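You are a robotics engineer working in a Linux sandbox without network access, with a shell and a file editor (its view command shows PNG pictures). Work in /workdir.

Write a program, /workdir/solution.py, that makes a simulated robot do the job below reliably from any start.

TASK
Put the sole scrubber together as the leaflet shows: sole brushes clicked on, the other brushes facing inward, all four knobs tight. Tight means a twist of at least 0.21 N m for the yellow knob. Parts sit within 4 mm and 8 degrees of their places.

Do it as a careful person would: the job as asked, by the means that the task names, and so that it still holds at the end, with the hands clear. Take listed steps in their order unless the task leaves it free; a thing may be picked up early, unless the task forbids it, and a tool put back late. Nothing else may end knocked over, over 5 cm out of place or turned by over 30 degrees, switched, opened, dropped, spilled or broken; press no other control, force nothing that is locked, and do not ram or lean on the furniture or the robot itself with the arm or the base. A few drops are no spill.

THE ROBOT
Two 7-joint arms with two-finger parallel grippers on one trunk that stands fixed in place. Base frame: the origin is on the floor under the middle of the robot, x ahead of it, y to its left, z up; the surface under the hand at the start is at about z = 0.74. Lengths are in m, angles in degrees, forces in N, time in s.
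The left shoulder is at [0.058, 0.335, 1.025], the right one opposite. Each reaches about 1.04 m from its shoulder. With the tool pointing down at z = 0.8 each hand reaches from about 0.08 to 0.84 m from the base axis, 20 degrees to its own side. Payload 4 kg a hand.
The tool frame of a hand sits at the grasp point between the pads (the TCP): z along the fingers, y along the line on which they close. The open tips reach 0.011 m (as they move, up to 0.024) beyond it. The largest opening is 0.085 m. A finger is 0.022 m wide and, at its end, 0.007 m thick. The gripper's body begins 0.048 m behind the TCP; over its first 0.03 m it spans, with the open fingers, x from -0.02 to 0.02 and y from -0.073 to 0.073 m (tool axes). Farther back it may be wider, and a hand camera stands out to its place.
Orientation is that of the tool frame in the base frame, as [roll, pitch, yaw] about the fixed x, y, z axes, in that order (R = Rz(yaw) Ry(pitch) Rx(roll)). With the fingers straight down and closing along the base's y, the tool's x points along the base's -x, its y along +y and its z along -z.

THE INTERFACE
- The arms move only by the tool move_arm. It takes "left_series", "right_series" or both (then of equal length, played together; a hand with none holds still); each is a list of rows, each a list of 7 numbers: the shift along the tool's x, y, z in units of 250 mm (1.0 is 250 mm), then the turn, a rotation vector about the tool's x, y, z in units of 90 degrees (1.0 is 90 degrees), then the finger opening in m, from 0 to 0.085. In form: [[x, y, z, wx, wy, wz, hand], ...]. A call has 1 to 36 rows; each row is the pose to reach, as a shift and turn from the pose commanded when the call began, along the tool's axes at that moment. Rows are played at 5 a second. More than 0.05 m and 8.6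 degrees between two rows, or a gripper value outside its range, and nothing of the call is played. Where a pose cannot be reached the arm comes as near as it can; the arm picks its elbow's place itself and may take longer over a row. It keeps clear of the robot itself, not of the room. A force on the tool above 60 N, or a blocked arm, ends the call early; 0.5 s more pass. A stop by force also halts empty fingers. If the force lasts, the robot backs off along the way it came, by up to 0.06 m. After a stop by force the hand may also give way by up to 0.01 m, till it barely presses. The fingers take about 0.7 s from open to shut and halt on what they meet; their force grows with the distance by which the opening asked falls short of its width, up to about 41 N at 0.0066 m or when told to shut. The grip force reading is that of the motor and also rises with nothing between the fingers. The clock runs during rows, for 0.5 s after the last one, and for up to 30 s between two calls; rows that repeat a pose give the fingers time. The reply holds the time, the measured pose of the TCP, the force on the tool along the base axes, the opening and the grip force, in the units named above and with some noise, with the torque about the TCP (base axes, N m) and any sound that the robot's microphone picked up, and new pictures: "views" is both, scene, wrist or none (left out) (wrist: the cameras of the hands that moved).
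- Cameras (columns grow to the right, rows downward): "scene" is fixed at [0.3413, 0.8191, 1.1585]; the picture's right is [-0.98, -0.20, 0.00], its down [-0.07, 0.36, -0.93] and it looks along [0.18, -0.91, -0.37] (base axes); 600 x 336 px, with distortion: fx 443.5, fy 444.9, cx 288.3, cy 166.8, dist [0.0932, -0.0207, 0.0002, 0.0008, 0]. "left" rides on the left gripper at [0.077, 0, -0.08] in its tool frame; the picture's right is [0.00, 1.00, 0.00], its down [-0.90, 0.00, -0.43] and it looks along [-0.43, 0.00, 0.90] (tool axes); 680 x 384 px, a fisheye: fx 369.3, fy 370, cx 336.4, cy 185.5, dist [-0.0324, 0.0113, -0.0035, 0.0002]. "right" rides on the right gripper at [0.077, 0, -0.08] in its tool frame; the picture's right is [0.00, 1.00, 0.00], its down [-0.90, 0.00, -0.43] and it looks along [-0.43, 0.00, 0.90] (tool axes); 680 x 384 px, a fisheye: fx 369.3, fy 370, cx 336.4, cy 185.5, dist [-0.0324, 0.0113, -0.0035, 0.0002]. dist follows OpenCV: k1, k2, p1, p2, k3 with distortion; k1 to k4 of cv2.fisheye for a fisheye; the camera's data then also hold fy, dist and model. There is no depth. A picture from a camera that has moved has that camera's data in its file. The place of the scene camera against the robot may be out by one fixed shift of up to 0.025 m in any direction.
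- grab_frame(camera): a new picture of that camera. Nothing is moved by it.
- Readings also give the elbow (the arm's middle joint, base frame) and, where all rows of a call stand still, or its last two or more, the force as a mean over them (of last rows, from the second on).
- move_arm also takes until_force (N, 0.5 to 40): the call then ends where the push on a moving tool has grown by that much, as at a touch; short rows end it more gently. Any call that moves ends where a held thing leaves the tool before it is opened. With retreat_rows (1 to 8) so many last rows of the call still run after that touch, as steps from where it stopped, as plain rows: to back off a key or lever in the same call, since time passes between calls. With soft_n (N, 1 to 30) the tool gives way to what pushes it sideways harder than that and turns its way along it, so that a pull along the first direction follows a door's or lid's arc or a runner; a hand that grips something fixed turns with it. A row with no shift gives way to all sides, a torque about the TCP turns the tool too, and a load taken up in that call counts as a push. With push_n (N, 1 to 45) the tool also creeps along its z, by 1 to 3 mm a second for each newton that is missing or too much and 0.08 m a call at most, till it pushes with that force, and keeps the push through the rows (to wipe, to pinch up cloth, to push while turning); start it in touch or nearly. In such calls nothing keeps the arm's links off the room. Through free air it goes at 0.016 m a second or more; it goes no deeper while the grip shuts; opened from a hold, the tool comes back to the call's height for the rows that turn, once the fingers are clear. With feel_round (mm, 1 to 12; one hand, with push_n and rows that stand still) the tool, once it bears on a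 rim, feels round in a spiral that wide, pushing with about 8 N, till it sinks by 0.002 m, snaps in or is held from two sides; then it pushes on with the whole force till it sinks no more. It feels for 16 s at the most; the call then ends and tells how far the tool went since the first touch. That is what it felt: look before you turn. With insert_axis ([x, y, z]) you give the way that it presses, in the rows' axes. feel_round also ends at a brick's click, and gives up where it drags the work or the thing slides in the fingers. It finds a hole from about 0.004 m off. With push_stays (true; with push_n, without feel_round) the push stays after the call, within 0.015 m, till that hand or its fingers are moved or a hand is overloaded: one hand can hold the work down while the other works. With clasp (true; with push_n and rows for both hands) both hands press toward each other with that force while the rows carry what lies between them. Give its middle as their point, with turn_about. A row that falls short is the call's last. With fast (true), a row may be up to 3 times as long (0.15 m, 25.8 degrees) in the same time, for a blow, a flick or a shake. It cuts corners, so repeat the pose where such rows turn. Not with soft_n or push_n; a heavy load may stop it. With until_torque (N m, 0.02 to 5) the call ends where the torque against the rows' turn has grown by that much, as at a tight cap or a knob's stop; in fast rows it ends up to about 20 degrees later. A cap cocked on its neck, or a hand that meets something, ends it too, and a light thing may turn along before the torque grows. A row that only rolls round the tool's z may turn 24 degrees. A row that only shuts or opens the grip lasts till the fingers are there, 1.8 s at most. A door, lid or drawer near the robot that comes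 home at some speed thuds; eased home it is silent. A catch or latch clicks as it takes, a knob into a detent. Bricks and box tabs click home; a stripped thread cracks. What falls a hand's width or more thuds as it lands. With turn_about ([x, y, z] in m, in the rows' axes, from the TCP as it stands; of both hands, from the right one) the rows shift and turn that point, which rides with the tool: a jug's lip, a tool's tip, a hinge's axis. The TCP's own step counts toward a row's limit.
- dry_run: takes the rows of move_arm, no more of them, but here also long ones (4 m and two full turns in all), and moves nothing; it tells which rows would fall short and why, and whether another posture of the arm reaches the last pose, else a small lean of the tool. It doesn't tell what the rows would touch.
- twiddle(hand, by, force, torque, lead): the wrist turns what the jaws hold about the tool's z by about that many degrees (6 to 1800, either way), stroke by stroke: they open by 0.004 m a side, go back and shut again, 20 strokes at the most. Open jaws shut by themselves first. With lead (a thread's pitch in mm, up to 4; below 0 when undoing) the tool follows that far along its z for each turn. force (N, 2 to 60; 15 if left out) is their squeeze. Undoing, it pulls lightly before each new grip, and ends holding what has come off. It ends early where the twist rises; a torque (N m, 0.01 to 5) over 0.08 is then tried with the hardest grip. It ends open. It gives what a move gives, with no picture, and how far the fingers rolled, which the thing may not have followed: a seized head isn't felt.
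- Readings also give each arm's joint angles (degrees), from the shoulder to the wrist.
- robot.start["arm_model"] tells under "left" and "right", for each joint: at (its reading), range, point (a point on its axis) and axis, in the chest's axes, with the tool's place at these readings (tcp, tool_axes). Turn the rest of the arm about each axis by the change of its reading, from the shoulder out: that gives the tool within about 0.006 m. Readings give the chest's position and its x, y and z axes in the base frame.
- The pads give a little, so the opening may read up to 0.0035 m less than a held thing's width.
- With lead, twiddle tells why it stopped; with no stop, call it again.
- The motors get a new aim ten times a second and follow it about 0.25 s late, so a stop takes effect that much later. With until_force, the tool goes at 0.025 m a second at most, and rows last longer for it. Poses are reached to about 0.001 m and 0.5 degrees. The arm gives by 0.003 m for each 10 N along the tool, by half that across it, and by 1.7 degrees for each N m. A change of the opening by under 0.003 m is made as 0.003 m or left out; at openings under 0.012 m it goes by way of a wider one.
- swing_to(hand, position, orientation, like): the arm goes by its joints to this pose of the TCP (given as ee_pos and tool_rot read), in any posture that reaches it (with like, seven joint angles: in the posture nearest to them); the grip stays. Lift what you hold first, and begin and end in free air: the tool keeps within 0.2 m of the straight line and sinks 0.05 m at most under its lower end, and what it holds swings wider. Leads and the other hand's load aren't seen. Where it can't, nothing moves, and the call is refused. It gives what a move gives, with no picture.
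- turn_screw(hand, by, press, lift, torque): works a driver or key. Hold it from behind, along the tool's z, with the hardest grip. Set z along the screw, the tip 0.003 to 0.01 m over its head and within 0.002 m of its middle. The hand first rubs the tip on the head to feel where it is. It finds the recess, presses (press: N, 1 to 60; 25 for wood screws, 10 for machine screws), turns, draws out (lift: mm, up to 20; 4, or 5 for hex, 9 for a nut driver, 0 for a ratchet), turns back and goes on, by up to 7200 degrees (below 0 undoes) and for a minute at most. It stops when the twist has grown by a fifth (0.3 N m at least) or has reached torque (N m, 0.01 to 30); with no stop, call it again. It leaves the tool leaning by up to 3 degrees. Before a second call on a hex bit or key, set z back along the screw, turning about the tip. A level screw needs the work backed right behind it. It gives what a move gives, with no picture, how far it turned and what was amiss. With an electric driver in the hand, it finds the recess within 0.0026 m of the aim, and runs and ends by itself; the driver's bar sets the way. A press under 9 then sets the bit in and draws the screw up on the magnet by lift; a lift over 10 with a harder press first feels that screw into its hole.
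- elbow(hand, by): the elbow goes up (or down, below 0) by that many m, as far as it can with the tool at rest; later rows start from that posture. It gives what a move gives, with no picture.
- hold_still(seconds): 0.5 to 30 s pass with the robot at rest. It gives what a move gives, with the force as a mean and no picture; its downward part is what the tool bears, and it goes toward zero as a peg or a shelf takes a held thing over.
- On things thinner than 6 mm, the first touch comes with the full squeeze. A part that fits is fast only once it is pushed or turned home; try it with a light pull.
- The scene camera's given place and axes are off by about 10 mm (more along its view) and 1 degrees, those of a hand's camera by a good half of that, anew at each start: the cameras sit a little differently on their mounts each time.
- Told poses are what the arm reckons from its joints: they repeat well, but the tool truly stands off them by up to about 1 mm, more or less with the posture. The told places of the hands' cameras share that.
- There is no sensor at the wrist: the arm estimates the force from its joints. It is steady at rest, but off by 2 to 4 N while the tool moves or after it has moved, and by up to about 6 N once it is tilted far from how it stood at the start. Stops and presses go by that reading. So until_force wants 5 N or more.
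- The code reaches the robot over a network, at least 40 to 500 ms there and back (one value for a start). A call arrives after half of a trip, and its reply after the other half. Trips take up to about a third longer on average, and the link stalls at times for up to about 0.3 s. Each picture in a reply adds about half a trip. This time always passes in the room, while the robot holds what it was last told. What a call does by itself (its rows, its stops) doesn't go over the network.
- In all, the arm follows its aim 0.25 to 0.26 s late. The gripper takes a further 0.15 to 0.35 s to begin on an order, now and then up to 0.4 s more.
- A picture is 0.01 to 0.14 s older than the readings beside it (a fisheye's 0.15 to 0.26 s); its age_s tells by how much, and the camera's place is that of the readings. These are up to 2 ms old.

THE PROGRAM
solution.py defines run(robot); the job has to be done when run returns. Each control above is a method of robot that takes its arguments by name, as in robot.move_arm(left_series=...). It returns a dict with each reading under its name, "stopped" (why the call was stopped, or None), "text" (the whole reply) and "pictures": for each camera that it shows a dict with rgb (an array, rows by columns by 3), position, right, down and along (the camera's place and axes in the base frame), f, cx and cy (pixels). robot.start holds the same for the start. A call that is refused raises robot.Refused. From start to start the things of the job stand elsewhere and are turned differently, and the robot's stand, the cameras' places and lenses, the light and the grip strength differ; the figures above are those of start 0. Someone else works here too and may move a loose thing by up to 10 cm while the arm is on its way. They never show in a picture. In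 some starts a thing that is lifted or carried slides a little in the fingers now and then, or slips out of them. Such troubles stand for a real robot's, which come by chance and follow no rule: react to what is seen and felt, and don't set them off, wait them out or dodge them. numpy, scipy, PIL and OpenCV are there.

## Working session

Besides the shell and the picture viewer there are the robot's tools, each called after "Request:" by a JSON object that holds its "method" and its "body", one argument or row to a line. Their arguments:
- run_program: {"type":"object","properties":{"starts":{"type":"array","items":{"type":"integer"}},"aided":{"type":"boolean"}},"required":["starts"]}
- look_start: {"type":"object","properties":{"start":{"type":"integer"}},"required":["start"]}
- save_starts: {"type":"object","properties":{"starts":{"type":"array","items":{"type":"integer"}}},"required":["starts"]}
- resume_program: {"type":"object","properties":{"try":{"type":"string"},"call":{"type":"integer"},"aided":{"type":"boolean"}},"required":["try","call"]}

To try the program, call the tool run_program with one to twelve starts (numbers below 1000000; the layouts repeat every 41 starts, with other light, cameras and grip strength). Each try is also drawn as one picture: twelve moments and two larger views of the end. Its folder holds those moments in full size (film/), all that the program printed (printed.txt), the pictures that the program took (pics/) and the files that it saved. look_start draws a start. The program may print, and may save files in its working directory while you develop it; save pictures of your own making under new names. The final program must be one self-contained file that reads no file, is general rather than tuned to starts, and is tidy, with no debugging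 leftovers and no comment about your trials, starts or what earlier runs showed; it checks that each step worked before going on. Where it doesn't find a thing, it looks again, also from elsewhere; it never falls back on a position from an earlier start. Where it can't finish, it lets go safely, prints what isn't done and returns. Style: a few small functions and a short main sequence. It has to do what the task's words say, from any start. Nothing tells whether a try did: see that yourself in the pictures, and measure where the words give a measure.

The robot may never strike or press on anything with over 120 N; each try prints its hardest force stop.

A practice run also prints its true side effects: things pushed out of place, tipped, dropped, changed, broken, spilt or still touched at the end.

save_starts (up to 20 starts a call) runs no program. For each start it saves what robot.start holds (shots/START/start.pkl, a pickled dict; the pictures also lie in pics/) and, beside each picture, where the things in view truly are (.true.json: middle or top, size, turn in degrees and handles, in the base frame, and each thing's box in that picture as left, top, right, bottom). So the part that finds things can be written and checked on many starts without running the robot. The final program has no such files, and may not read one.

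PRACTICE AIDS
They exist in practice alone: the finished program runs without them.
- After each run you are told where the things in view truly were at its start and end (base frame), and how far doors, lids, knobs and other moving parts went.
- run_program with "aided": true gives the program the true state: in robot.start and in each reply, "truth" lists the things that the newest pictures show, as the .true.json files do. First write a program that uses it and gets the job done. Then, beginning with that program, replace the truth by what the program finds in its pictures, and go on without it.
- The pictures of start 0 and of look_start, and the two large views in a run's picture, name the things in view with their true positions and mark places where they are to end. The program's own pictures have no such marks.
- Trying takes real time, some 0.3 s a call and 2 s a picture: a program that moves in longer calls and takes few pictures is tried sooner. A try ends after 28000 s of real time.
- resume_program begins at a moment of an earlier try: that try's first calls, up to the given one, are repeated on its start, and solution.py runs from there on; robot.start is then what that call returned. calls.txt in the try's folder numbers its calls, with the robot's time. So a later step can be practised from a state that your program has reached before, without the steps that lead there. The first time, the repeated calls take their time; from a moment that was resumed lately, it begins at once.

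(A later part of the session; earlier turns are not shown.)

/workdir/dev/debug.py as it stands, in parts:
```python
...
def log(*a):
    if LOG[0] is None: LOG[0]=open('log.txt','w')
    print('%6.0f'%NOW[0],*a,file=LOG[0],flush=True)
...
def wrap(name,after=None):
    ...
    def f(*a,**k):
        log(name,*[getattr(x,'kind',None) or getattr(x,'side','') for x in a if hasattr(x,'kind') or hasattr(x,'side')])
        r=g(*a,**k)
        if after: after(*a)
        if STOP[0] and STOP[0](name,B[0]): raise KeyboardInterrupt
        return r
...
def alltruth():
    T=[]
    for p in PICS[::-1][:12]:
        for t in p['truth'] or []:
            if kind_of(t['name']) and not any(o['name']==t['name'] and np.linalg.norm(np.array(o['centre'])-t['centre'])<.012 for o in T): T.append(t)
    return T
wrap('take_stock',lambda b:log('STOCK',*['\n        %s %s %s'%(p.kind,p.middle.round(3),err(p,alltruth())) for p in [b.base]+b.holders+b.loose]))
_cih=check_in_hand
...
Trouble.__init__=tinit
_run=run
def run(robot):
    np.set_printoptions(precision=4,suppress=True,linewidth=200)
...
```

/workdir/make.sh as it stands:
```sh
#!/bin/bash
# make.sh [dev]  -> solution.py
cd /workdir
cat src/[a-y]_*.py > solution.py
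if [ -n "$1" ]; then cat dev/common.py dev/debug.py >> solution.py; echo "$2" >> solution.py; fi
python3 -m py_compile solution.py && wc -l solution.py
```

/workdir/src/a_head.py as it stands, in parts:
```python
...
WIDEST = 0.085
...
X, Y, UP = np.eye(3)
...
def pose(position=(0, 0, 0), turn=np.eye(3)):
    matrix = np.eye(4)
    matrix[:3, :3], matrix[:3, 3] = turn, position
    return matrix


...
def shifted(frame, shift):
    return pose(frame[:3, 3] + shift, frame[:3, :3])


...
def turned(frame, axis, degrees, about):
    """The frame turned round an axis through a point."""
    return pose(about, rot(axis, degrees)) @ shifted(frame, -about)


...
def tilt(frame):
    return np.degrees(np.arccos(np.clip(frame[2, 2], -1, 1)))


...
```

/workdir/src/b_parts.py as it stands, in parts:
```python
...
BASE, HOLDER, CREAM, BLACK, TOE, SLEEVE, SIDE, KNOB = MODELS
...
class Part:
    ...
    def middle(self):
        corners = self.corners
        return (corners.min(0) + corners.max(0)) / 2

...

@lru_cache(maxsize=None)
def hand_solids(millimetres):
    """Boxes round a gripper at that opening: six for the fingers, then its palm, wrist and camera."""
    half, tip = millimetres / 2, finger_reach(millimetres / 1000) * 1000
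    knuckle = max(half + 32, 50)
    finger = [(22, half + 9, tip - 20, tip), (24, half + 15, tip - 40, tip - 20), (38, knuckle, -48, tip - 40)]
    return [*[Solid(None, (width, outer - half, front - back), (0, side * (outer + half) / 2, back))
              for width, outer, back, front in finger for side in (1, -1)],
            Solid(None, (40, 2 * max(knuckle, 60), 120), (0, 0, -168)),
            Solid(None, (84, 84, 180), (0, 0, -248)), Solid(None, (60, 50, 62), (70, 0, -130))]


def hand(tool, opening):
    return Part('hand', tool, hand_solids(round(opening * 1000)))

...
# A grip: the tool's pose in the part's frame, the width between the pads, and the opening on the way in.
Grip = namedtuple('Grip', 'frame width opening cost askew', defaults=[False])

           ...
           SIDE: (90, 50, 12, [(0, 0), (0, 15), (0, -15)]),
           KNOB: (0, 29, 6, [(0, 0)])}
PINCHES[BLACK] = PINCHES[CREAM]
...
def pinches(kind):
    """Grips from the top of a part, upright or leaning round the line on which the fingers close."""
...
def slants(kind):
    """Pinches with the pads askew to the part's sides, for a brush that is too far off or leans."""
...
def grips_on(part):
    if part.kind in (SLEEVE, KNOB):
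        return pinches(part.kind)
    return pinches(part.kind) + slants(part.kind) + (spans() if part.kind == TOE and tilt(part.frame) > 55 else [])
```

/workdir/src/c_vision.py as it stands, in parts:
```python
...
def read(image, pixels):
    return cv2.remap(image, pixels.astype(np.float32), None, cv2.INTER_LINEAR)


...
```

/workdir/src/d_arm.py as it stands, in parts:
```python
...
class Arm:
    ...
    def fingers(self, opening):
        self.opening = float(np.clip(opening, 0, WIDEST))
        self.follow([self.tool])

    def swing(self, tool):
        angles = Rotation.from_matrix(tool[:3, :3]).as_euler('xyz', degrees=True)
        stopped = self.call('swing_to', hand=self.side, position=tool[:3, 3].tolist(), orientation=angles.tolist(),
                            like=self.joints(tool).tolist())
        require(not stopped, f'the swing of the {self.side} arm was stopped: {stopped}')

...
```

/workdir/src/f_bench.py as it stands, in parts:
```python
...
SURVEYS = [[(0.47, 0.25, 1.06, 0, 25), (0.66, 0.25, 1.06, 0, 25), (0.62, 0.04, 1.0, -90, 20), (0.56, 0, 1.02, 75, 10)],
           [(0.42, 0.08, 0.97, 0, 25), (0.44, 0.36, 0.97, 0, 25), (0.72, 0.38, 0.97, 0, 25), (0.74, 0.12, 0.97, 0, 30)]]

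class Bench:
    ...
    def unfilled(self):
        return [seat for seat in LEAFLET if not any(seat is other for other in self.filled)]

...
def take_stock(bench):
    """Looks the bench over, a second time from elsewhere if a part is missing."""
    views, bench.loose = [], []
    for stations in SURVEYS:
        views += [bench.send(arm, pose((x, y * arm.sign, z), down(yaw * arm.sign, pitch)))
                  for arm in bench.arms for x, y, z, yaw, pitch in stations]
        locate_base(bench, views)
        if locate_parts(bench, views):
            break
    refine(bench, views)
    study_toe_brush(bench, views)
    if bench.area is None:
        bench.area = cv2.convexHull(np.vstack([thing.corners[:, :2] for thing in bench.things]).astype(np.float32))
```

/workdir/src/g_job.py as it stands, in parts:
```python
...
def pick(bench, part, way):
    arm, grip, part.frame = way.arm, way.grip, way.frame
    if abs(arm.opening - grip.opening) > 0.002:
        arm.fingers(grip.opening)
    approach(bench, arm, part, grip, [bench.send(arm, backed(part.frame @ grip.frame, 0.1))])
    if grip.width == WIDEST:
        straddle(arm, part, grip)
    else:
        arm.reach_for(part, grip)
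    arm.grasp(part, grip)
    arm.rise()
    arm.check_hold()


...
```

View /workdir/dev/a.png

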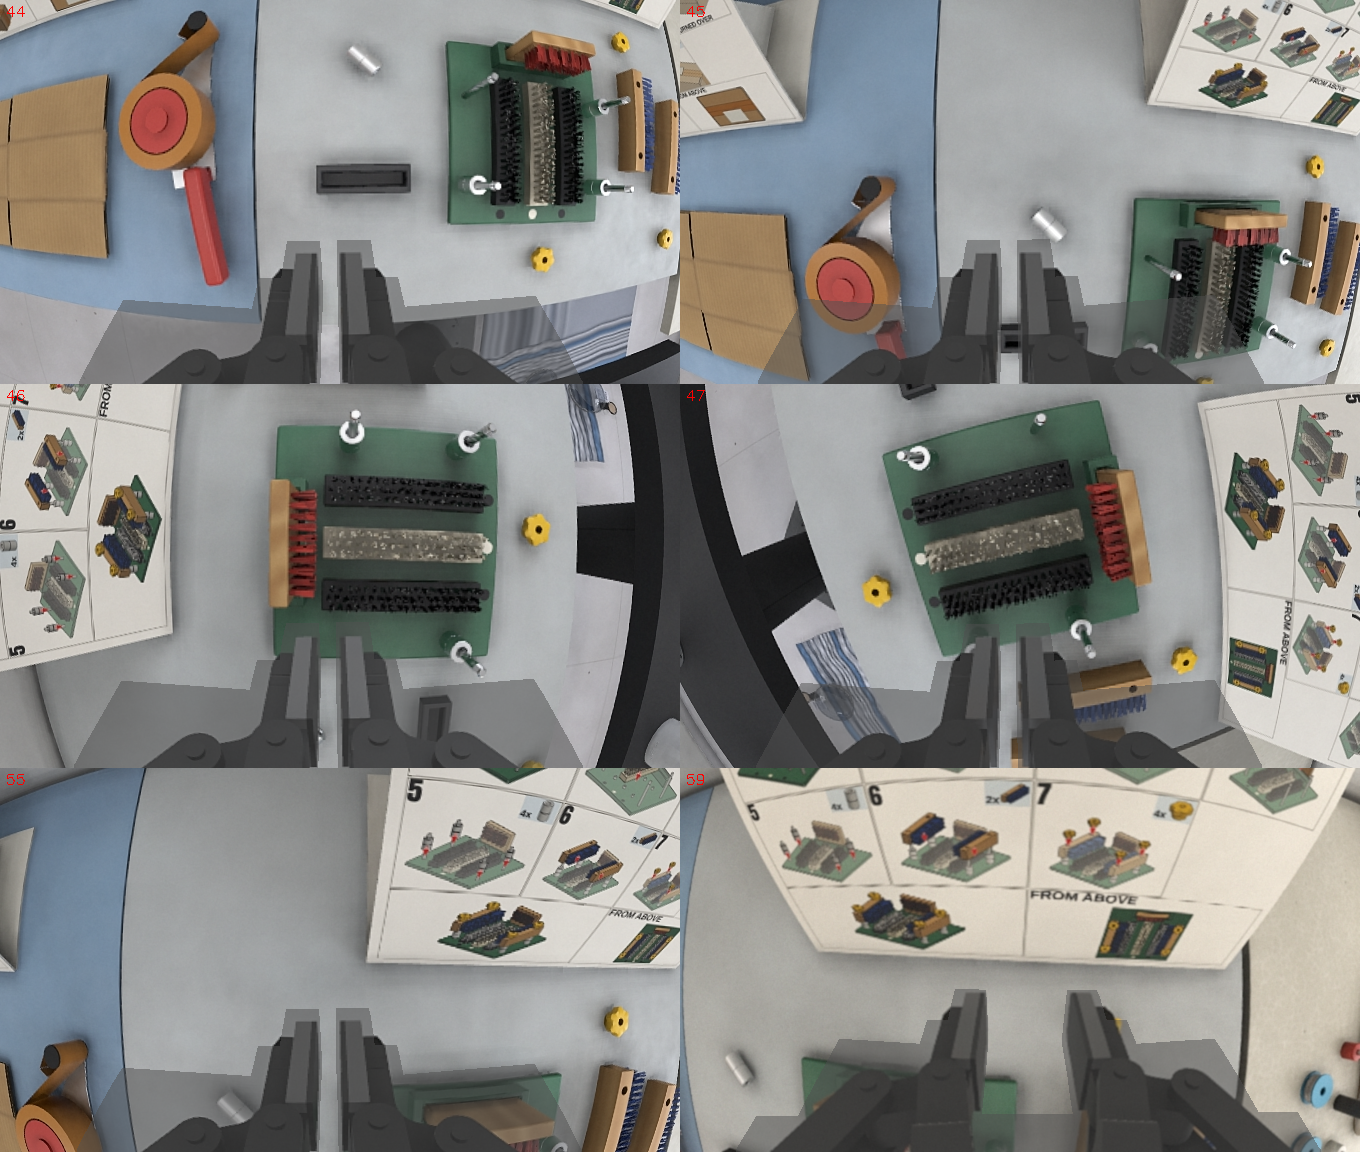

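```bash
cd /workdir && python3 - <<'EOF'
p='/workdir/src/b_parts.py'; s=open(p).read()
s=s.replace("KNOB: (0, 29, 6, [(0, 0)])","KNOB: (90, 31, 6, [(0, 0)])")
s=s.replace("'frame width opening cost askew'","'frame width opening cost makeshift'")
a=s.index("@lru_cache(maxsize=None)\ndef slants"); b=s.index("@lru_cache(maxsize=None)\ndef spans")
s=s[:a]+'''@lru_cache(maxsize=None)
def makeshifts(kind):
    """Pinches that are good only for moving a brush that is far off or hemmed in: askew, high up or near an end."""
    grips = []
    for grip, roll in product(pinches(kind)[:2], (10, -10, 20, -20)):
        slope = np.sin(np.radians(abs(roll)))
        frame = shifted(grip.frame @ turned(np.eye(4), X, roll, UP * 0.012), UP * slope * 0.025)
        grips.append(Grip(frame, grip.width + slope * 0.008, grip.opening + slope * 0.03, 2 + abs(roll) / 10, True))
    for grip, (along, up) in product(pinches(kind)[::3] if kind != TOE else [], ((0, 0.014), (0.04, 0), (-0.04, 0))):
        grips.append(grip._replace(frame=shifted(grip.frame, (0, along, up)), cost=grip.cost + 2, makeshift=True))
    return grips


'''+s[b:]
s=s.replace("slants(part.kind)","makeshifts(part.kind)")
open(p,'w').write(s)
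for p in ('/workdir/src/d_arm.py','/workdir/src/g_job.py'):
    s=open(p).read().replace('askew','makeshift'); open(p,'w').write(s)
p='/workdir/src/f_bench.py'; s=open(p).read()
s=s.replace("    views, bench.loose = [], []\n","    views, bench.loose = [], []\n    for arm in bench.arms:\n        arm.spread(WIDEST)\n")
s=s.replace("(0.72, 0.38, 0.97, 0, 25), (0.74, 0.12, 0.97, 0, 30)","(0.66, 0.38, 0.97, 0, 25), (0.64, 0.1, 0.97, 0, 25)")
open(p,'w').write(s)
p='/workdir/src/d_arm.py'; s=open(p).read()
s=s.replace('''    def swing(self''','''    def spread(self, opening):
        if abs(self.opening - opening) > 0.002:
            self.fingers(opening)

    def swing(self''')
s=s.replace("(0.008 if self.grip.makeshift else 0.0035)","(0.008 if self.grip.makeshift else 0.004)")
open(p,'w').write(s)
p='/workdir/src/g_job.py'; s=open(p).read()
s=s.replace('''    if abs(arm.opening - grip.opening) > 0.002:
        arm.fingers(grip.opening)
''','''    arm.spread(grip.opening)
''')
open(p,'w').write(s)
p='/workdir/dev/debug.py'; s=open(p).read()
s=s.replace("_run=run\n",'''SKIP=[False]
_choose=choose
def choose(b):
    while SKIP[0] and len(b.unfilled)>1 and not any(p.kind==b.unfilled[0].kind for p in b.loose):
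        log('SKIP',b.unfilled[0].kind); b.filled.append(b.unfilled[0])
    r=_choose(b); log('CHOSE',r[0].kind,r[1].middle.round(3),r[2].arm.side,'pitch %.0f cost %.1f'%(180-tilt(r[2].grip.frame),r[2].cost),'makeshift' if r[2].grip.makeshift else ''); return r
_run=run
''')
s=s.replace("for p in [b.base]+b.holders+b.loose]))","for p in [b.base]+b.holders+b.loose],*['\\n        ODD %s %s yaw %s tilt %s'%(t['name'],t['centre'],t['yaw'],t['tilt']) for t in alltruth() if t['tilt']>8]))")
s=s.replace("for p in PICS[::-1][:12]:","for p in PICS[::-1][:8]:")
s=s.replace("log(name,*[getattr(x,'kind',None) or getattr(x,'side','') for x in a if hasattr(x,'kind') or hasattr(x,'side')])","log(name,*[getattr(x,'kind',None) or getattr(x,'side','') for x in a if hasattr(x,'kind') or hasattr(x,'side')])")
open(p,'w').write(s)
EOF
cat > dev/sum.sh <<'EOF'
#!/bin/bash
# sum.sh RUNPREFIX : short story of each try
for d in /workdir/runs/$1*; do echo "== $(basename $d)"; grep -E "TROUBLE|ODD|SKIP|Error|^ *[0-9]+ (relocate|drag_base|hand_over|set_aside)|thud|TAKEN" $d/log.txt | grep -v "^   *[0-9]* *#.*xxx" | sed 's/; the commanded pose.*measured one//' | cut -c1-${2:-150}; done
EOF
chmod +x dev/sum.sh; ./make.sh dev "QUICK[0]=True; SKIP[0]=True; ATTEMPTS=4"
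```

```text
1253 solution.py
```

Request:
{"method": "run_program", "body": {
  "starts": [1,3,5,9,10,11,13,14,24,29],
  "aided": true
}}

```text
start 1: the program ran to its end; ended at 878 s after 398 calls; force stops 0; side effects: none; picture: runs/024_start1/film.png
truly, at the start (base frame, m): scrubber base middle [0.622, 0.027, 0.792], turned -170.0 degrees; red toe brush middle [0.458, 0.226, 0.757], turned -172.0 degrees; blue side brush middle [0.637, -0.157, 0.76], turned -91.0 degrees; blue side brush middle [0.631, -0.259, 0.76], turned 76.0 degrees; spacer sleeve middle [0.427, -0.007, 0.759], turned -18.0 degrees; spacer sleeve middle [0.401, -0.107, 0.759], turned 128.0 degrees; spacer sleeve middle [0.531, -0.135, 0.759], turned -1.0 degrees; spacer sleeve middle [0.374, 0.2, 0.759], turned 34.0 degrees; black sole brush middle [0.66, 0.199, 0.758], turned -88.0 degrees; cream sole brush middle [0.619, 0.314, 0.758], turned 98.0 degrees; black sole brush middle [0.642, 0.252, 0.758], turned -83.0 degrees; yellow knob middle [0.43, 0.339, 0.75], turned 26.0 degrees; yellow knob middle [0.37, 0.343, 0.75], turned 171.0 degrees; yellow knob middle [0.51, -0.217, 0.75], turned 22.0 degrees; yellow knob middle [0.407, 0.105, 0.75], turned 27.0 degrees; red tape gun middle [0.547, 0.474, 0.769], turned 10.0 degrees
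truly, at the end (base frame, m): scrubber base middle [0.581, 0.021, 0.792], turned -157.0 degrees; red toe brush middle [0.611, -0.053, 0.8], turned -157.0 degrees; blue side brush middle [0.65, 0.063, 0.813], turned -157.0 degrees; blue side brush middle [0.502, 0.002, 0.813], turned 23.0 degrees; spacer sleeve middle [0.642, 0.116, 0.773], turned 127.0 degrees; spacer sleeve middle [0.469, 0.044, 0.774], turned 31.0 degrees; spacer sleeve middle [0.683, 0.021, 0.774], turned -39.0 degrees; spacer sleeve middle [0.509, -0.052, 0.774], turned -3.0 degrees; black sole brush middle [0.66, 0.184, 0.759], turned -94.0 degrees; cream sole brush middle [0.576, 0.032, 0.772], turned 22.0 degrees; black sole brush middle [0.533, 0.014, 0.772], turned -157.0 degrees; yellow knob middle [0.509, -0.052, 0.85], turned -130.0 degrees; yellow knob middle [0.643, 0.117, 0.85], turned 52.0 degrees; yellow knob middle [0.469, 0.044, 0.85], turned 53.0 degrees; yellow knob middle [0.683, 0.021, 0.85], turned -128.0 degrees; short white post middle [0.515, -0.51, 0.764], turned 90.0 degrees
the left arm was stopped: stopped in row 6 (left hand): the held thing left the tool; the commanded pose is now the measured one
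the black sole brush is not in the fingers as it should be
The scrubber is together.

start 3: the program ran to its end; ended at 789 s after 365 calls; force stops 0; side effects: none; picture: runs/024_start3/film.png
truly, at the start (base frame, m): scrubber base middle [0.628, -0.02, 0.792], turned -90.0 degrees; red toe brush middle [0.45, -0.013, 0.756], turned -75.0 degrees; blue side brush middle [0.731, -0.299, 0.76], turned 159.0 degrees; blue side brush middle [0.604, -0.32, 0.76], turned -31.0 degrees; spacer sleeve middle [0.455, 0.078, 0.759], turned 128.0 degrees; spacer sleeve middle [0.467, -0.122, 0.759], turned 3.0 degrees; spacer sleeve middle [0.454, -0.269, 0.759], turned -34.0 degrees; spacer sleeve middle [0.694, -0.184, 0.759], turned 38.0 degrees; black sole brush middle [0.783, -0.088, 0.758], turned 173.0 degrees; cream sole brush middle [0.69, 0.273, 0.758], turned 77.0 degrees; black sole brush middle [0.696, 0.178, 0.758], turned -114.0 degrees; yellow knob middle [0.441, 0.173, 0.75], turned -27.0 degrees; yellow knob middle [0.493, 0.238, 0.75], turned -57.0 degrees; yellow knob middle [0.6, -0.184, 0.75], turned -141.0 degrees; yellow knob middle [0.471, -0.219, 0.75], turned 178.0 degrees
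truly, at the end (base frame, m): scrubber base middle [0.628, -0.02, 0.792], turned -90.0 degrees; red toe brush middle [0.71, -0.021, 0.8], turned -90.0 degrees; blue side brush middle [0.617, 0.06, 0.813], turned -90.0 degrees; blue side brush middle [0.616, -0.1, 0.813], turned 90.0 degrees; spacer sleeve middle [0.564, -0.115, 0.773], turned 68.0 degrees; spacer sleeve middle [0.564, 0.075, 0.773], turned 3.0 degrees; spacer sleeve middle [0.668, -0.115, 0.773], turned 176.0 degrees; spacer sleeve middle [0.668, 0.075, 0.773], turned 8.0 degrees; black sole brush middle [0.616, -0.067, 0.772], turned -90.0 degrees; cream sole brush middle [0.616, -0.02, 0.772], turned 90.0 degrees; black sole brush middle [0.616, 0.027, 0.772], turned 90.0 degrees; yellow knob middle [0.668, -0.114, 0.85], turned 120.0 degrees; yellow knob middle [0.564, 0.074, 0.85], turned 180.0 degrees; yellow knob middle [0.668, 0.074, 0.85], turned 0.0 degrees; yellow knob middle [0.564, -0.114, 0.85], turned 120.0 degrees; brown carton right bottom flap middle [0.508, 0.62, 0.744], turned to -0.0 degrees (shut 90.0, open 0.0)
truly, parts that move: brown carton right bottom flap turns from 90 (shut) to 0 (open) degrees: -0 at the start, -0 to -0 on the way, -0 at the end
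The scrubber is together.

start 5: the program ran to its end; ended at 1209 s after 532 calls; force stops 0; side effects: none; picture: runs/024_start5/film.png
truly, at the start (base frame, m): scrubber base middle [0.678, 0.03, 0.792], turned -90.0 degrees; red toe brush middle [0.604, 0.265, 0.786], turned -90.0 degrees; blue side brush middle [0.73, -0.168, 0.76], turned -98.0 degrees; blue side brush middle [0.637, -0.297, 0.76], turned -148.0 degrees; spacer sleeve middle [0.528, 0.256, 0.759], turned -43.0 degrees; spacer sleeve middle [0.521, 0.147, 0.759], turned 156.0 degrees; spacer sleeve middle [0.532, -0.208, 0.759], turned 11.0 degrees; spacer sleeve middle [0.49, -0.12, 0.759], turned -165.0 degrees; black sole brush middle [0.713, 0.186, 0.758], turned -100.0 degrees; cream sole brush middle [0.762, 0.334, 0.758], turned -94.0 degrees; black sole brush middle [0.771, 0.278, 0.758], turned -96.0 degrees; yellow knob middle [0.478, 0.26, 0.75], turned 112.0 degrees; yellow knob middle [0.493, 0.201, 0.75], turned 119.0 degrees; yellow knob middle [0.484, 0.004, 0.75], turned -32.0 degrees; yellow knob middle [0.581, -0.177, 0.75], turned 174.0 degrees; brown carton right bottom flap middle [0.558, 0.67, 0.744], turned to -0.0 degrees (shut 90.0, open 0.0)
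truly, at the end (base frame, m): scrubber base middle [0.655, 0.033, 0.792], turned -91.0 degrees; red toe brush middle [0.737, 0.033, 0.8], turned -91.0 degrees; blue side brush middle [0.644, 0.113, 0.813], turned -91.0 degrees; blue side brush middle [0.642, -0.047, 0.813], turned 89.0 degrees; spacer sleeve middle [0.696, 0.127, 0.774], turned -103.0 degrees; spacer sleeve middle [0.592, 0.128, 0.774], turned 157.0 degrees; spacer sleeve middle [0.591, -0.06, 0.773], turned -20.0 degrees; spacer sleeve middle [0.695, -0.061, 0.773], turned 104.0 degrees; black sole brush middle [0.644, 0.08, 0.772], turned -90.0 degrees; cream sole brush middle [0.643, 0.033, 0.772], turned -90.0 degrees; black sole brush middle [0.643, -0.014, 0.772], turned -91.0 degrees; yellow knob middle [0.696, 0.126, 0.85], turned 60.0 degrees; yellow knob middle [0.695, -0.062, 0.85], turned -121.0 degrees; yellow knob middle [0.592, 0.127, 0.85], turned 179.0 degrees; yellow knob middle [0.591, -0.061, 0.85], turned 59.0 degrees; short white post middle [0.615, -0.51, 0.764], turned 90.0 degrees
truly, parts that move: brown carton right bottom flap turns from 90 (shut) to 0 (open) degrees: -0 at the start, -0 to -0 on the way, -0 at the end; brown carton back bottom flap turns from 90 (shut) to 0 (open) degrees: 0 at the start, 0 to 0 on the way, 0 at the end
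the black sole brush is not where it was
no black sole brush can be gripped where it is
no black sole brush can be gripped where it is
The scrubber is together.

start 9: the program ran to its end; ended at 1057 s after 434 calls; force stops 0; side effects: none; picture: runs/024_start9/film.png
truly, at the start (base frame, m): scrubber base middle [0.615, -0.124, 0.792], turned -88.0 degrees; red toe brush middle [0.437, 0.102, 0.756], turned 100.0 degrees; blue side brush middle [0.68, -0.312, 0.76], turned -92.0 degrees; blue side brush middle [0.663, -0.448, 0.76], turned 172.0 degrees; spacer sleeve middle [0.663, 0.102, 0.759], turned 158.0 degrees; spacer sleeve middle [0.469, -0.144, 0.759], turned -167.0 degrees; spacer sleeve middle [0.424, -0.139, 0.759], turned 62.0 degrees; spacer sleeve middle [0.433, -0.317, 0.759], turned 77.0 degrees; black sole brush middle [0.706, 0.045, 0.758], turned -90.0 degrees; cream sole brush middle [0.693, 0.173, 0.758], turned -84.0 degrees; black sole brush middle [0.794, 0.102, 0.758], turned -97.0 degrees; yellow knob middle [0.502, 0.196, 0.75], turned -35.0 degrees; yellow knob middle [0.443, -0.048, 0.75], turned -171.0 degrees; yellow knob middle [0.543, -0.299, 0.75], turned -169.0 degrees; yellow knob middle [0.442, -0.227, 0.75], turned -151.0 degrees; red tape gun middle [0.597, 0.324, 0.769], turned 10.0 degrees
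truly, at the end (base frame, m): scrubber base middle [0.615, -0.124, 0.792], turned -88.0 degrees; red toe brush middle [0.697, -0.122, 0.8], turned -88.0 degrees; blue side brush middle [0.6, -0.045, 0.813], turned -88.0 degrees; blue side brush middle [0.606, -0.204, 0.813], turned 92.0 degrees; spacer sleeve middle [0.652, -0.029, 0.773], turned 158.0 degrees; spacer sleeve middle [0.547, -0.032, 0.773], turned 165.0 degrees; spacer sleeve middle [0.554, -0.221, 0.773], turned 5.0 degrees; spacer sleeve middle [0.658, -0.217, 0.773], turned 15.0 degrees; black sole brush middle [0.601, -0.077, 0.772], turned -88.0 degrees; cream sole brush middle [0.603, -0.124, 0.772], turned -88.0 degrees; black sole brush middle [0.605, -0.171, 0.772], turned -88.0 degrees; yellow knob middle [0.652, -0.028, 0.85], turned -118.0 degrees; yellow knob middle [0.548, -0.032, 0.85], turned 122.0 degrees; yellow knob middle [0.659, -0.216, 0.85], turned -178.0 degrees; yellow knob middle [0.555, -0.22, 0.85], turned 121.0 degrees; brown carton back bottom flap middle [0.504, 0.555, 0.751], turned to 0.0 degrees (shut 90.0, open 0.0)
truly, parts that move: brown carton back bottom flap turns from 90 (shut) to 0 (open) degrees: 0 at the start, 0 to 0 on the way, 0 at the end
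swing_to was refused: it found no way there; nothing moved
the toe brush is not where it was
The scrubber is together.

start 10: the program ran to its end; ended at 599 s after 164 calls; force stops 0; side effects: none; picture: runs/024_start10/film.png
truly, at the start (base frame, m): scrubber base middle [0.737, -0.021, 0.792], turned -94.0 degrees; red toe brush middle [0.591, 0.285, 0.757], turned 174.0 degrees; blue side brush middle [0.73, -0.215, 0.76], turned -98.0 degrees; blue side brush middle [0.775, -0.327, 0.76], turned -116.0 degrees; spacer sleeve middle [0.557, -0.12, 0.759], turned -62.0 degrees; spacer sleeve middle [0.538, 0.085, 0.759], turned -83.0 degrees; spacer sleeve middle [0.57, -0.009, 0.759], turned 163.0 degrees; spacer sleeve middle [0.571, 0.14, 0.759], turned -76.0 degrees; black sole brush middle [0.731, 0.14, 0.758], turned -84.0 degrees; cream sole brush middle [0.785, 0.284, 0.758], turned 102.0 degrees; black sole brush middle [0.749, 0.203, 0.758], turned -90.0 degrees; yellow knob middle [0.488, 0.11, 0.75], turned 159.0 degrees; yellow knob middle [0.498, 0.198, 0.75], turned -33.0 degrees; yellow knob middle [0.522, 0.002, 0.75], turned -172.0 degrees; yellow knob middle [0.517, -0.183, 0.75], turned 103.0 degrees; lace spool middle [0.635, -0.49, 0.752], turned 90.0 degrees
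truly, at the end (base frame, m): scrubber base middle [0.737, -0.021, 0.792], turned -94.0 degrees; red toe brush middle [0.591, 0.285, 0.757], turned 174.0 degrees; blue side brush middle [0.73, -0.215, 0.76], turned -98.0 degrees; blue side brush middle [0.775, -0.327, 0.76], turned -116.0 degrees; spacer sleeve middle [0.557, -0.12, 0.759], turned -62.0 degrees; spacer sleeve middle [0.5, 0.0, 0.759], turned -53.0 degrees; spacer sleeve middle [0.603, 0.059, 0.759], turned 154.0 degrees; spacer sleeve middle [0.571, 0.14, 0.759], turned -76.0 degrees; black sole brush middle [0.731, 0.14, 0.758], turned -84.0 degrees; cream sole brush middle [0.785, 0.284, 0.758], turned 102.0 degrees; black sole brush middle [0.749, 0.203, 0.758], turned -90.0 degrees; yellow knob middle [0.488, 0.11, 0.75], turned 159.0 degrees; yellow knob middle [0.498, 0.198, 0.75], turned -33.0 degrees; yellow knob middle [0.601, -0.077, 0.75], turned 38.0 degrees; yellow knob middle [0.517, -0.183, 0.75], turned 103.0 degrees; brown carton right bottom flap middle [0.558, 0.62, 0.744], turned to -0.0 degrees (shut 90.0, open 0.0)
truly, parts that move: brown carton right bottom flap turns from 90 (shut) to 0 (open) degrees: -0 at the start, -0 to -0 on the way, -0 at the end; brown carton back bottom flap turns from 90 (shut) to 0 (open) degrees: 0 at the start, 0 to 0 on the way, 0 at the end
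there is no room to put the knob down
there is no room to put the knob down
there is no room to put the knob down
there is no room to put the knob down
there is no room to put the knob down
there is no room to put the knob down
there is no room to put the knob down
there is no room to put the knob down
Not done: cream sole brush, black sole brush, black sole brush, toe brush, sleeve, sleeve, sleeve, sleeve, side brush, side brush, knob, knob, knob, knob

start 11: the program ran to its end; ended at 1059 s after 443 calls; force stops 0; side effects: none; picture: runs/024_start11/film.png
truly, at the start (base frame, m): scrubber base middle [0.697, -0.02, 0.792], turned -95.0 degrees; red toe brush middle [0.604, 0.215, 0.786], turned -90.0 degrees; blue side brush middle [0.652, -0.238, 0.76], turned 169.0 degrees; blue side brush middle [0.805, -0.356, 0.76], turned -179.0 degrees; spacer sleeve middle [0.476, -0.202, 0.759], turned 96.0 degrees; spacer sleeve middle [0.504, -0.037, 0.759], turned 117.0 degrees; spacer sleeve middle [0.463, 0.09, 0.759], turned -79.0 degrees; spacer sleeve middle [0.756, -0.206, 0.759], turned 54.0 degrees; black sole brush middle [0.722, 0.149, 0.758], turned -91.0 degrees; cream sole brush middle [0.761, 0.26, 0.758], turned -92.0 degrees; black sole brush middle [0.727, 0.21, 0.758], turned -90.0 degrees; yellow knob middle [0.515, 0.16, 0.75], turned 163.0 degrees; yellow knob middle [0.528, 0.215, 0.75], turned 176.0 degrees; yellow knob middle [0.518, 0.042, 0.75], turned 133.0 degrees; yellow knob middle [0.527, -0.265, 0.75], turned 170.0 degrees; red tape gun middle [0.647, 0.424, 0.769], turned 10.0 degrees
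truly, at the end (base frame, m): scrubber base middle [0.644, -0.021, 0.792], turned -94.0 degrees; red toe brush middle [0.727, -0.029, 0.8], turned -94.0 degrees; blue side brush middle [0.626, -0.1, 0.813], turned 86.0 degrees; blue side brush middle [0.639, 0.059, 0.813], turned -94.0 degrees; spacer sleeve middle [0.678, -0.118, 0.773], turned 2.0 degrees; spacer sleeve middle [0.588, 0.077, 0.774], turned 21.0 degrees; spacer sleeve middle [0.573, -0.11, 0.773], turned -112.0 degrees; spacer sleeve middle [0.691, 0.07, 0.774], turned 109.0 degrees; black sole brush middle [0.636, 0.027, 0.772], turned -95.0 degrees; cream sole brush middle [0.632, -0.02, 0.772], turned -94.0 degrees; black sole brush middle [0.629, -0.067, 0.772], turned -94.0 degrees; yellow knob middle [0.692, 0.069, 0.85], turned -6.0 degrees; yellow knob middle [0.588, 0.077, 0.85], turned -5.0 degrees; yellow knob middle [0.573, -0.11, 0.85], turned -65.0 degrees; yellow knob middle [0.677, -0.118, 0.85], turned 115.0 degrees; brown carton right bottom flap middle [0.558, 0.62, 0.744], turned to -0.0 degrees (shut 90.0, open 0.0)
truly, parts that move: brown carton right bottom flap turns from 90 (shut) to 0 (open) degrees: -0 at the start, -0 to -0 on the way, -0 at the end
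there is no room to put the black sole brush down
there is no room to put the black sole brush down
the left arm was stopped: stopped in row 5 (left hand): the held thing left the tool; the commanded pose is now the measured one
the black sole brush is not in the fingers as it should be
The scrubber is together.

start 13: the program ran to its end; ended at 860 s after 385 calls; force stops 0; side effects: none; picture: runs/024_start13/film.png
truly, at the start (base frame, m): scrubber base middle [0.641, -0.085, 0.792], turned -87.0 degrees; red toe brush middle [0.595, 0.089, 0.757], turned 7.0 degrees; blue side brush middle [0.715, -0.258, 0.76], turned -80.0 degrees; blue side brush middle [0.708, -0.398, 0.76], turned 173.0 degrees; spacer sleeve middle [0.523, 0.25, 0.759], turned 174.0 degrees; spacer sleeve middle [0.483, 0.03, 0.759], turned 6.0 degrees; spacer sleeve middle [0.513, -0.375, 0.759], turned -57.0 degrees; spacer sleeve middle [0.455, 0.204, 0.759], turned -41.0 degrees; black sole brush middle [0.757, 0.093, 0.758], turned -77.0 degrees; cream sole brush middle [0.767, 0.214, 0.758], turned -80.0 degrees; black sole brush middle [0.688, 0.155, 0.758], turned -88.0 degrees; yellow knob middle [0.64, 0.242, 0.75], turned -20.0 degrees; yellow knob middle [0.461, -0.117, 0.75], turned -89.0 degrees; yellow knob middle [0.427, -0.319, 0.75], turned 113.0 degrees; yellow knob middle [0.493, -0.256, 0.75], turned -164.0 degrees; lace spool middle [0.585, -0.54, 0.752], turned 90.0 degrees
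truly, at the end (base frame, m): scrubber base middle [0.641, -0.085, 0.792], turned -87.0 degrees; red toe brush middle [0.724, -0.081, 0.8], turned -87.0 degrees; blue side brush middle [0.625, -0.006, 0.813], turned -87.0 degrees; blue side brush middle [0.634, -0.165, 0.813], turned 93.0 degrees; spacer sleeve middle [0.573, 0.006, 0.774], turned 177.0 degrees; spacer sleeve middle [0.583, -0.183, 0.773], turned -110.0 degrees; spacer sleeve middle [0.687, -0.176, 0.773], turned -147.0 degrees; spacer sleeve middle [0.676, 0.012, 0.774], turned -99.0 degrees; black sole brush middle [0.632, -0.132, 0.772], turned -87.0 degrees; cream sole brush middle [0.629, -0.085, 0.772], turned -87.0 degrees; black sole brush middle [0.627, -0.038, 0.772], turned 94.0 degrees; yellow knob middle [0.572, 0.005, 0.85], turned -58.0 degrees; yellow knob middle [0.583, -0.182, 0.85], turned 62.0 degrees; yellow knob middle [0.676, 0.011, 0.85], turned -56.0 degrees; yellow knob middle [0.687, -0.176, 0.85], turned 123.0 degrees; brown carton right bottom flap middle [0.508, 0.57, 0.744], turned to -0.0 degrees (shut 90.0, open 0.0)
truly, parts that move: brown carton right bottom flap turns from 90 (shut) to 0 (open) degrees: -0 at the start, -0 to -0 on the way, -0 at the end
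the black sole brush is not where it was
The scrubber is together.

start 14: the program ran to its end; ended at 1161 s after 498 calls; force stops 0; side effects: none; picture: runs/024_start14/film.png
truly, at the start (base frame, m): scrubber base middle [0.676, 0.072, 0.792], turned -88.0 degrees; red toe brush middle [0.583, 0.353, 0.758], turned -108.0 degrees; blue side brush middle [0.701, -0.106, 0.76], turned -78.0 degrees; blue side brush middle [0.685, -0.238, 0.76], turned 144.0 degrees; spacer sleeve middle [0.52, 0.153, 0.759], turned 131.0 degrees; spacer sleeve middle [0.507, -0.137, 0.759], turned 37.0 degrees; spacer sleeve middle [0.519, 0.211, 0.759], turned 103.0 degrees; spacer sleeve middle [0.822, -0.041, 0.759], turned 131.0 degrees; black sole brush middle [0.727, 0.252, 0.758], turned -88.0 degrees; cream sole brush middle [0.802, 0.368, 0.758], turned -92.0 degrees; black sole brush middle [0.771, 0.309, 0.758], turned -81.0 degrees; yellow knob middle [0.568, 0.236, 0.75], turned -121.0 degrees; yellow knob middle [0.475, 0.393, 0.75], turned -97.0 degrees; yellow knob middle [0.552, -0.197, 0.75], turned -39.0 degrees; yellow knob middle [0.502, 0.0, 0.75], turned -56.0 degrees
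truly, at the end (base frame, m): scrubber base middle [0.632, 0.065, 0.792], turned -87.0 degrees; red toe brush middle [0.713, 0.068, 0.8], turned -87.0 degrees; blue side brush middle [0.616, 0.144, 0.813], turned -87.0 degrees; blue side brush middle [0.625, -0.016, 0.813], turned 93.0 degrees; spacer sleeve middle [0.563, 0.155, 0.773], turned 129.0 degrees; spacer sleeve middle [0.574, -0.033, 0.773], turned 10.0 degrees; spacer sleeve middle [0.667, 0.161, 0.773], turned 22.0 degrees; spacer sleeve middle [0.677, -0.028, 0.773], turned -160.0 degrees; black sole brush middle [0.618, 0.111, 0.772], turned -86.0 degrees; cream sole brush middle [0.62, 0.064, 0.772], turned -86.0 degrees; black sole brush middle [0.623, 0.017, 0.772], turned -87.0 degrees; yellow knob middle [0.804, 0.306, 0.754], turned 33.0 degrees; yellow knob middle [0.563, 0.155, 0.85], turned -176.0 degrees; yellow knob middle [0.574, -0.033, 0.85], turned -116.0 degrees; yellow knob middle [0.559, -0.099, 0.75], turned 150.0 degrees; short white post middle [0.615, -0.46, 0.764], turned 90.0 degrees
the black sole brush does not go into its place
the left arm was stopped: stopped in row 4 (left hand): the held thing left the tool; the commanded pose is now the measured one
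the fingers met something by the knob
the fingers met something by the knob
the fingers met something by the knob
Not done: knob

start 24: the program ran to its end; ended at 1059 s after 407 calls; force stops 0; side effects: none; picture: runs/024_start24/film.png
truly, at the start (base frame, m): scrubber base middle [0.578, -0.008, 0.792], turned -85.0 degrees; red toe brush middle [0.392, 0.038, 0.756], turned 174.0 degrees; blue side brush middle [0.668, -0.178, 0.76], turned -90.0 degrees; blue side brush middle [0.766, -0.277, 0.76], turned -77.0 degrees; spacer sleeve middle [0.498, 0.142, 0.759], turned -62.0 degrees; spacer sleeve middle [0.383, 0.254, 0.759], turned -153.0 degrees; spacer sleeve middle [0.383, -0.212, 0.759], turned 61.0 degrees; spacer sleeve middle [0.628, -0.343, 0.759], turned -105.0 degrees; black sole brush middle [0.647, 0.146, 0.758], turned -91.0 degrees; cream sole brush middle [0.622, 0.288, 0.758], turned 104.0 degrees; black sole brush middle [0.641, 0.205, 0.758], turned -82.0 degrees; yellow knob middle [0.43, 0.235, 0.75], turned -86.0 degrees; yellow knob middle [0.398, 0.131, 0.75], turned -88.0 degrees; yellow knob middle [0.471, -0.265, 0.75], turned -81.0 degrees; yellow knob middle [0.419, -0.087, 0.75], turned 89.0 degrees; lace spool middle [0.535, -0.49, 0.752], turned 90.0 degrees
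truly, at the end (base frame, m): scrubber base middle [0.578, -0.008, 0.792], turned -85.0 degrees; red toe brush middle [0.661, -0.002, 0.811], turned -85.0 degrees; blue side brush middle [0.56, 0.071, 0.813], turned -85.0 degrees; blue side brush middle [0.776, -0.321, 0.765], turned 102.0 degrees; spacer sleeve middle [0.625, -0.097, 0.773], turned 153.0 degrees; spacer sleeve middle [0.61, 0.09, 0.773], turned 152.0 degrees; spacer sleeve middle [0.506, 0.08, 0.773], turned -25.0 degrees; spacer sleeve middle [0.522, -0.107, 0.773], turned -134.0 degrees; black sole brush middle [0.562, 0.038, 0.772], turned -85.0 degrees; cream sole brush middle [0.566, -0.009, 0.772], turned 95.0 degrees; black sole brush middle [0.569, -0.056, 0.772], turned 95.0 degrees; yellow knob middle [0.625, -0.098, 0.85], turned 65.0 degrees; yellow knob middle [0.522, -0.107, 0.85], turned 125.0 degrees; yellow knob middle [0.506, 0.08, 0.85], turned 64.0 degrees; yellow knob middle [0.61, 0.089, 0.85], turned 65.0 degrees; short white post middle [0.515, -0.56, 0.764], turned 90.0 degrees
truly, parts that move: brown carton right bottom flap turns from 90 (shut) to 0 (open) degrees: -0 at the start, -0 to -0 on the way, -0 at the end; brown carton back bottom flap turns from 90 (shut) to 0 (open) degrees: 0 at the start, 0 to 0 on the way, 0 at the end
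the right arm was stopped: stopped in row 5 (right hand): the held thing left the tool; the commanded pose is now the measured one
the sleeve is not in the fingers as it should be
the right arm was stopped: stopped in row 6 (right hand): the held thing left the tool; the commanded pose is now the measured one
the side brush is not in the fingers as it should be
The scrubber is together.

start 29: the program ran to its end; ended at 1204 s after 629 calls; force stops 0; side effects: none; picture: runs/024_start29/film.png
truly, at the start (base frame, m): scrubber base middle [0.669, -0.034, 0.792], turned -88.0 degrees; red toe brush middle [0.42, 0.191, 0.756], turned -85.0 degrees; blue side brush middle [0.636, -0.203, 0.76], turned -93.0 degrees; blue side brush middle [0.519, -0.346, 0.76], turned -45.0 degrees; spacer sleeve middle [0.46, 0.295, 0.759], turned 5.0 degrees; spacer sleeve middle [0.466, -0.108, 0.759], turned -76.0 degrees; spacer sleeve middle [0.521, -0.225, 0.759], turned -175.0 degrees; spacer sleeve middle [0.636, -0.32, 0.759], turned -175.0 degrees; black sole brush middle [0.74, 0.128, 0.758], turned -99.0 degrees; cream sole brush middle [0.685, 0.282, 0.758], turned -80.0 degrees; black sole brush middle [0.709, 0.198, 0.758], turned -101.0 degrees; yellow knob middle [0.507, 0.242, 0.75], turned 140.0 degrees; yellow knob middle [0.51, 0.038, 0.75], turned 94.0 degrees; yellow knob middle [0.793, -0.21, 0.75], turned 90.0 degrees; yellow knob middle [0.473, -0.185, 0.75], turned 177.0 degrees
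truly, at the end (base frame, m): scrubber base middle [0.658, -0.036, 0.792], turned -88.0 degrees; red toe brush middle [0.74, -0.033, 0.8], turned -88.0 degrees; blue side brush middle [0.642, 0.043, 0.813], turned -88.0 degrees; blue side brush middle [0.647, -0.117, 0.813], turned 92.0 degrees; spacer sleeve middle [0.695, 0.059, 0.773], turned -85.0 degrees; spacer sleeve middle [0.591, 0.056, 0.773], turned -164.0 degrees; spacer sleeve middle [0.7, -0.129, 0.773], turned 96.0 degrees; spacer sleeve middle [0.597, -0.132, 0.774], turned 156.0 degrees; black sole brush middle [0.644, 0.01, 0.772], turned -88.0 degrees; cream sole brush middle [0.646, -0.037, 0.772], turned -88.0 degrees; black sole brush middle [0.647, -0.084, 0.772], turned 92.0 degrees; yellow knob middle [0.591, 0.056, 0.85], turned 4.0 degrees; yellow knob middle [0.696, -0.132, 0.852], turned -1.0 degrees; yellow knob middle [0.695, 0.059, 0.85], turned -59.0 degrees; yellow knob middle [0.597, -0.132, 0.85], turned 122.0 degrees; brown carton right bottom flap middle [0.508, 0.62, 0.744], turned to -0.0 degrees (shut 90.0, open 0.0)
truly, parts that move: brown carton right bottom flap turns from 90 (shut) to 0 (open) degrees: -0 at the start, -0 to -0 on the way, -0 at the end; brown carton back bottom flap turns from 90 (shut) to 0 (open) degrees: 0 at the start, 0 to 0 on the way, 0 at the end
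The scrubber is together.
```

```bash
cd /workdir
dev/sum.sh 024 130 | grep -v "not in the fingers"
```

```text
== 024_start1
        ODD red toe brush [0.458, 0.226, 0.757] yaw -172.0 tilt 90
    91 relocate knob base
   111 set_aside right base
   128 drag_base
   205 TROUBLE the left arm was stopped: stopped in row 6 (left hand): the held thing left the tool
        ODD red toe brush [0.458, 0.226, 0.757] yaw -172.0 tilt 90 
        ODD black sole brush [0.659, 0.184, 0.76] yaw -94.0 tilt 69
   376 SKIP black sole brush
   405 hand_over right
== 024_start10
        ODD red toe brush [0.591, 0.285, 0.757] yaw 174.0 tilt 92
    95 relocate knob base
   121 set_aside left base
   121 TROUBLE there is no room to put the knob down
   121 set_aside left base
   121 TROUBLE there is no room to put the knob down
   146    #36 move_ l  [0.5211, 0.0022, 0.9589] [-180, 0, 8] w 0.0408 F [0, -1, -1]  ['heard: thud']
        ODD red toe brush [0.591, 0.285, 0.757] yaw 174.0 tilt 92 
        ODD yellow knob [0.534, 0.048, 0.75] yaw 21.0 tilt 180
   226 relocate knob base
   252 set_aside left base
   252 TROUBLE there is no room to put the knob down
   252 set_aside left base
   252 TROUBLE there is no room to put the knob down
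   283    #72 move_ l  [0.5344, 0.0474, 0.9588] [-180, 0, -98] w 0.0408 F [1, -1, -1]  ['heard: thud']
        ODD red toe brush [0.591, 0.285, 0.757] yaw 174.0 tilt 92 
        ODD yellow knob [0.551, -0.034, 0.75] yaw 106.0 tilt 180
   365 relocate sleeve base
   392 set_aside left base
   407 relocate knob base
   427 set_aside right base
   427 TROUBLE there is no room to put the knob down
   427 set_aside right base
   427 TROUBLE there is no room to put the knob down
   459    #126 move_ r  [0.5515, -0.0351, 0.9596] [180, 0, -13] w 0.0408 F [1, 1, 0]  ['heard: thud']
        ODD red toe brush [0.591, 0.285, 0.757] yaw 174.0 tilt 92 
        ODD yellow knob [0.55, -0.035, 0.75] yaw 116.0 tilt 180
   544 relocate knob base
   564 set_aside right base
   564 TROUBLE there is no room to put the knob down
   564 set_aside right base
   564 TROUBLE there is no room to put the knob down
   595    #163 move_ r  [0.5501, -0.0345, 0.9597] [-180, 0, -2] w 0.0408 F [1, 1, -1]  ['heard: thud']
== 024_start11
    65 relocate knob base
    99 set_aside left base
   113 drag_base
   228 set_aside left base
   260 set_aside left base
   260 TROUBLE there is no room to put the black sole brush down
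   260 set_aside left base
   260 TROUBLE there is no room to put the black sole brush down
   270    #106 move_ l  [0.7143, 0.1511, 0.9568] [180, 0, -2] w 0.0403 F [1, 0, 1]  ['heard: thud']
   360 TROUBLE the left arm was stopped: stopped in row 5 (left hand): the held thing left the tool
   786 set_aside right base
== 024_start13
        ODD red toe brush [0.595, 0.089, 0.757] yaw 7.0 tilt 92
   144 TROUBLE the black sole brush is not where it was
        ODD red toe brush [0.595, 0.089, 0.757] yaw 7.0 tilt 92
   338 hand_over left
   375 INHAND before -0.8,-0.4,1.5 y0 t-3 m0.89/392 | seen -0.9,1.4,0.1 y0 t-1 m0.63/117 2.0 TAKEN
   782 set_aside right base
== 024_start14
        ODD red toe brush [0.583, 0.353, 0.758] yaw -108.0 tilt 92
    93 relocate knob base
   116 set_aside right base
   135 relocate sleeve base
   159 set_aside left base
   177 drag_base
   354 TROUBLE the black sole brush does not go into its place
   354 set_aside left base
   367 TROUBLE the left arm was stopped: stopped in row 4 (left hand): the held thing left the tool
        ODD red toe brush [0.583, 0.353, 0.758] yaw -108.0 tilt 92
   561 hand_over left
   600 INHAND before 0.5,-1.1,0.4 y1 t-3 m0.85/395 | seen 0.3,1.3,-0.3 y1 t0 m0.58/126 2.9 TAKEN
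   971    #428 twidd l {'by': 120} [0.6684, 0.1667, 0.873] [180, 0, -116] w 0.0425 F [0, -1, -2]  ['heard: thud', 'fingers rolled:
   995 TROUBLE the fingers met something by the knob
        ODD yellow knob [0.804, 0.306, 0.754] yaw 33.0 tilt 90
  1073 TROUBLE the fingers met something by the knob
        ODD yellow knob [0.804, 0.306, 0.754] yaw 33.0 tilt 90
  1151 TROUBLE the fingers met something by the knob
== 024_start24
        ODD red toe brush [0.392, 0.038, 0.756] yaw 174.0 tilt 90
   314 hand_over right
   356 INHAND before -1.8,-2.9,1.5 y0 t-1 m0.81/390 | seen -2.0,0.4,2.6 y0 t3 m0.84/117 3.6 TAKEN
   399 TROUBLE the right arm was stopped: stopped in row 5 (right hand): the held thing left the tool
        ODD red toe brush [0.66, -0.003, 0.811] yaw -85.0 tilt 16
   705 TROUBLE the right arm was stopped: stopped in row 6 (right hand): the held thing left the tool
        ODD red toe brush [0.661, -0.003, 0.811] yaw -85.0 tilt 16 
        ODD blue side brush [0.776, -0.321, 0.765] yaw 102.0 tilt 90
   814 SKIP side brush
== 024_start29
        ODD red toe brush [0.42, 0.191, 0.756] yaw -85.0 tilt 90
    90 drag_base
   172 set_aside left base
   209 set_aside right base
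   237 set_aside right base
   265 set_aside right base
   294 set_aside right base
   322 set_aside right base
   350 set_aside right base
   378 set_aside right base
   406 set_aside right base
   435 set_aside right base
   463 set_aside right base
   491 set_aside right base
   519 set_aside right base
   546 set_aside right base
   583 INHAND before 9.8,0.2,0.4 y-0 t0 m0.85/231 | seen 1.2,-0.1,1.9 y-0 t0 m0.65/63 0.0 TAKEN
   686 hand_over right
   721 INHAND before 0.1,1.2,3.5 y0 t-4 m0.77/399 | seen 0.2,-1.5,2.0 y0 t-0 m0.62/113 4.2 TAKEN
   928 INHAND before -0.1,-0.0,0.2 y0 t0 m0.92/440 | seen 2.3,0.0,0.2 y0 t0 m0.71/110 0.0 TAKEN
   951 set_aside right base
  1144 set_aside right base
== 024_start3
        ODD red toe brush [0.45, -0.013, 0.756] yaw -75.0 tilt 90
   204 set_aside right base
   292 hand_over left
   725 set_aside right base
   771 INHAND before -1.7,-0.4,-0.1 y-0 t-1 m1.00/100 | seen 0.4,-0.4,-0.1 y-0 t-1 m0.97/34 0.0 TAKEN
== 024_start5
    61 relocate sleeve base
    94 set_aside left base
   109 drag_base
   221 TROUBLE the black sole brush is not where it was
   277 TROUBLE no black sole brush can be gripped where it is
   394 TROUBLE no black sole brush can be gripped where it is
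   478 set_aside left base
   507 set_aside left base
   536 set_aside left base
   564 set_aside left base
   593 set_aside left base
   622 set_aside left base
   738 INHAND before -1.3,3.7,1.6 y-0 t-14 m0.82/255 | seen -1.3,-1.1,1.1 y-1 t-5 m0.58/101 10.2 TAKEN
== 024_start9
        ODD red toe brush [0.437, 0.102, 0.756] yaw 100.0 tilt 90
   250 hand_over left
   250 TROUBLE swing_to was refused: it found no way there; nothing moved
   250 set_aside left base
        ODD red toe brush [0.461, 0.041, 0.756] yaw 60.0 tilt 90
   390 hand_over left
   395 INHAND before 1.6,-1.6,-1.3 y-180 t-76 m1.00/196 | seen 1.3,0.9,0.9 y180 t-76 m0.56/59 0.2 TAKEN
   400 TROUBLE the toe brush is not where it was
   405 set_aside left base
        ODD red toe brush [0.478, 0.06, 0.756] yaw 180.0 tilt 90
   547 hand_over left
```

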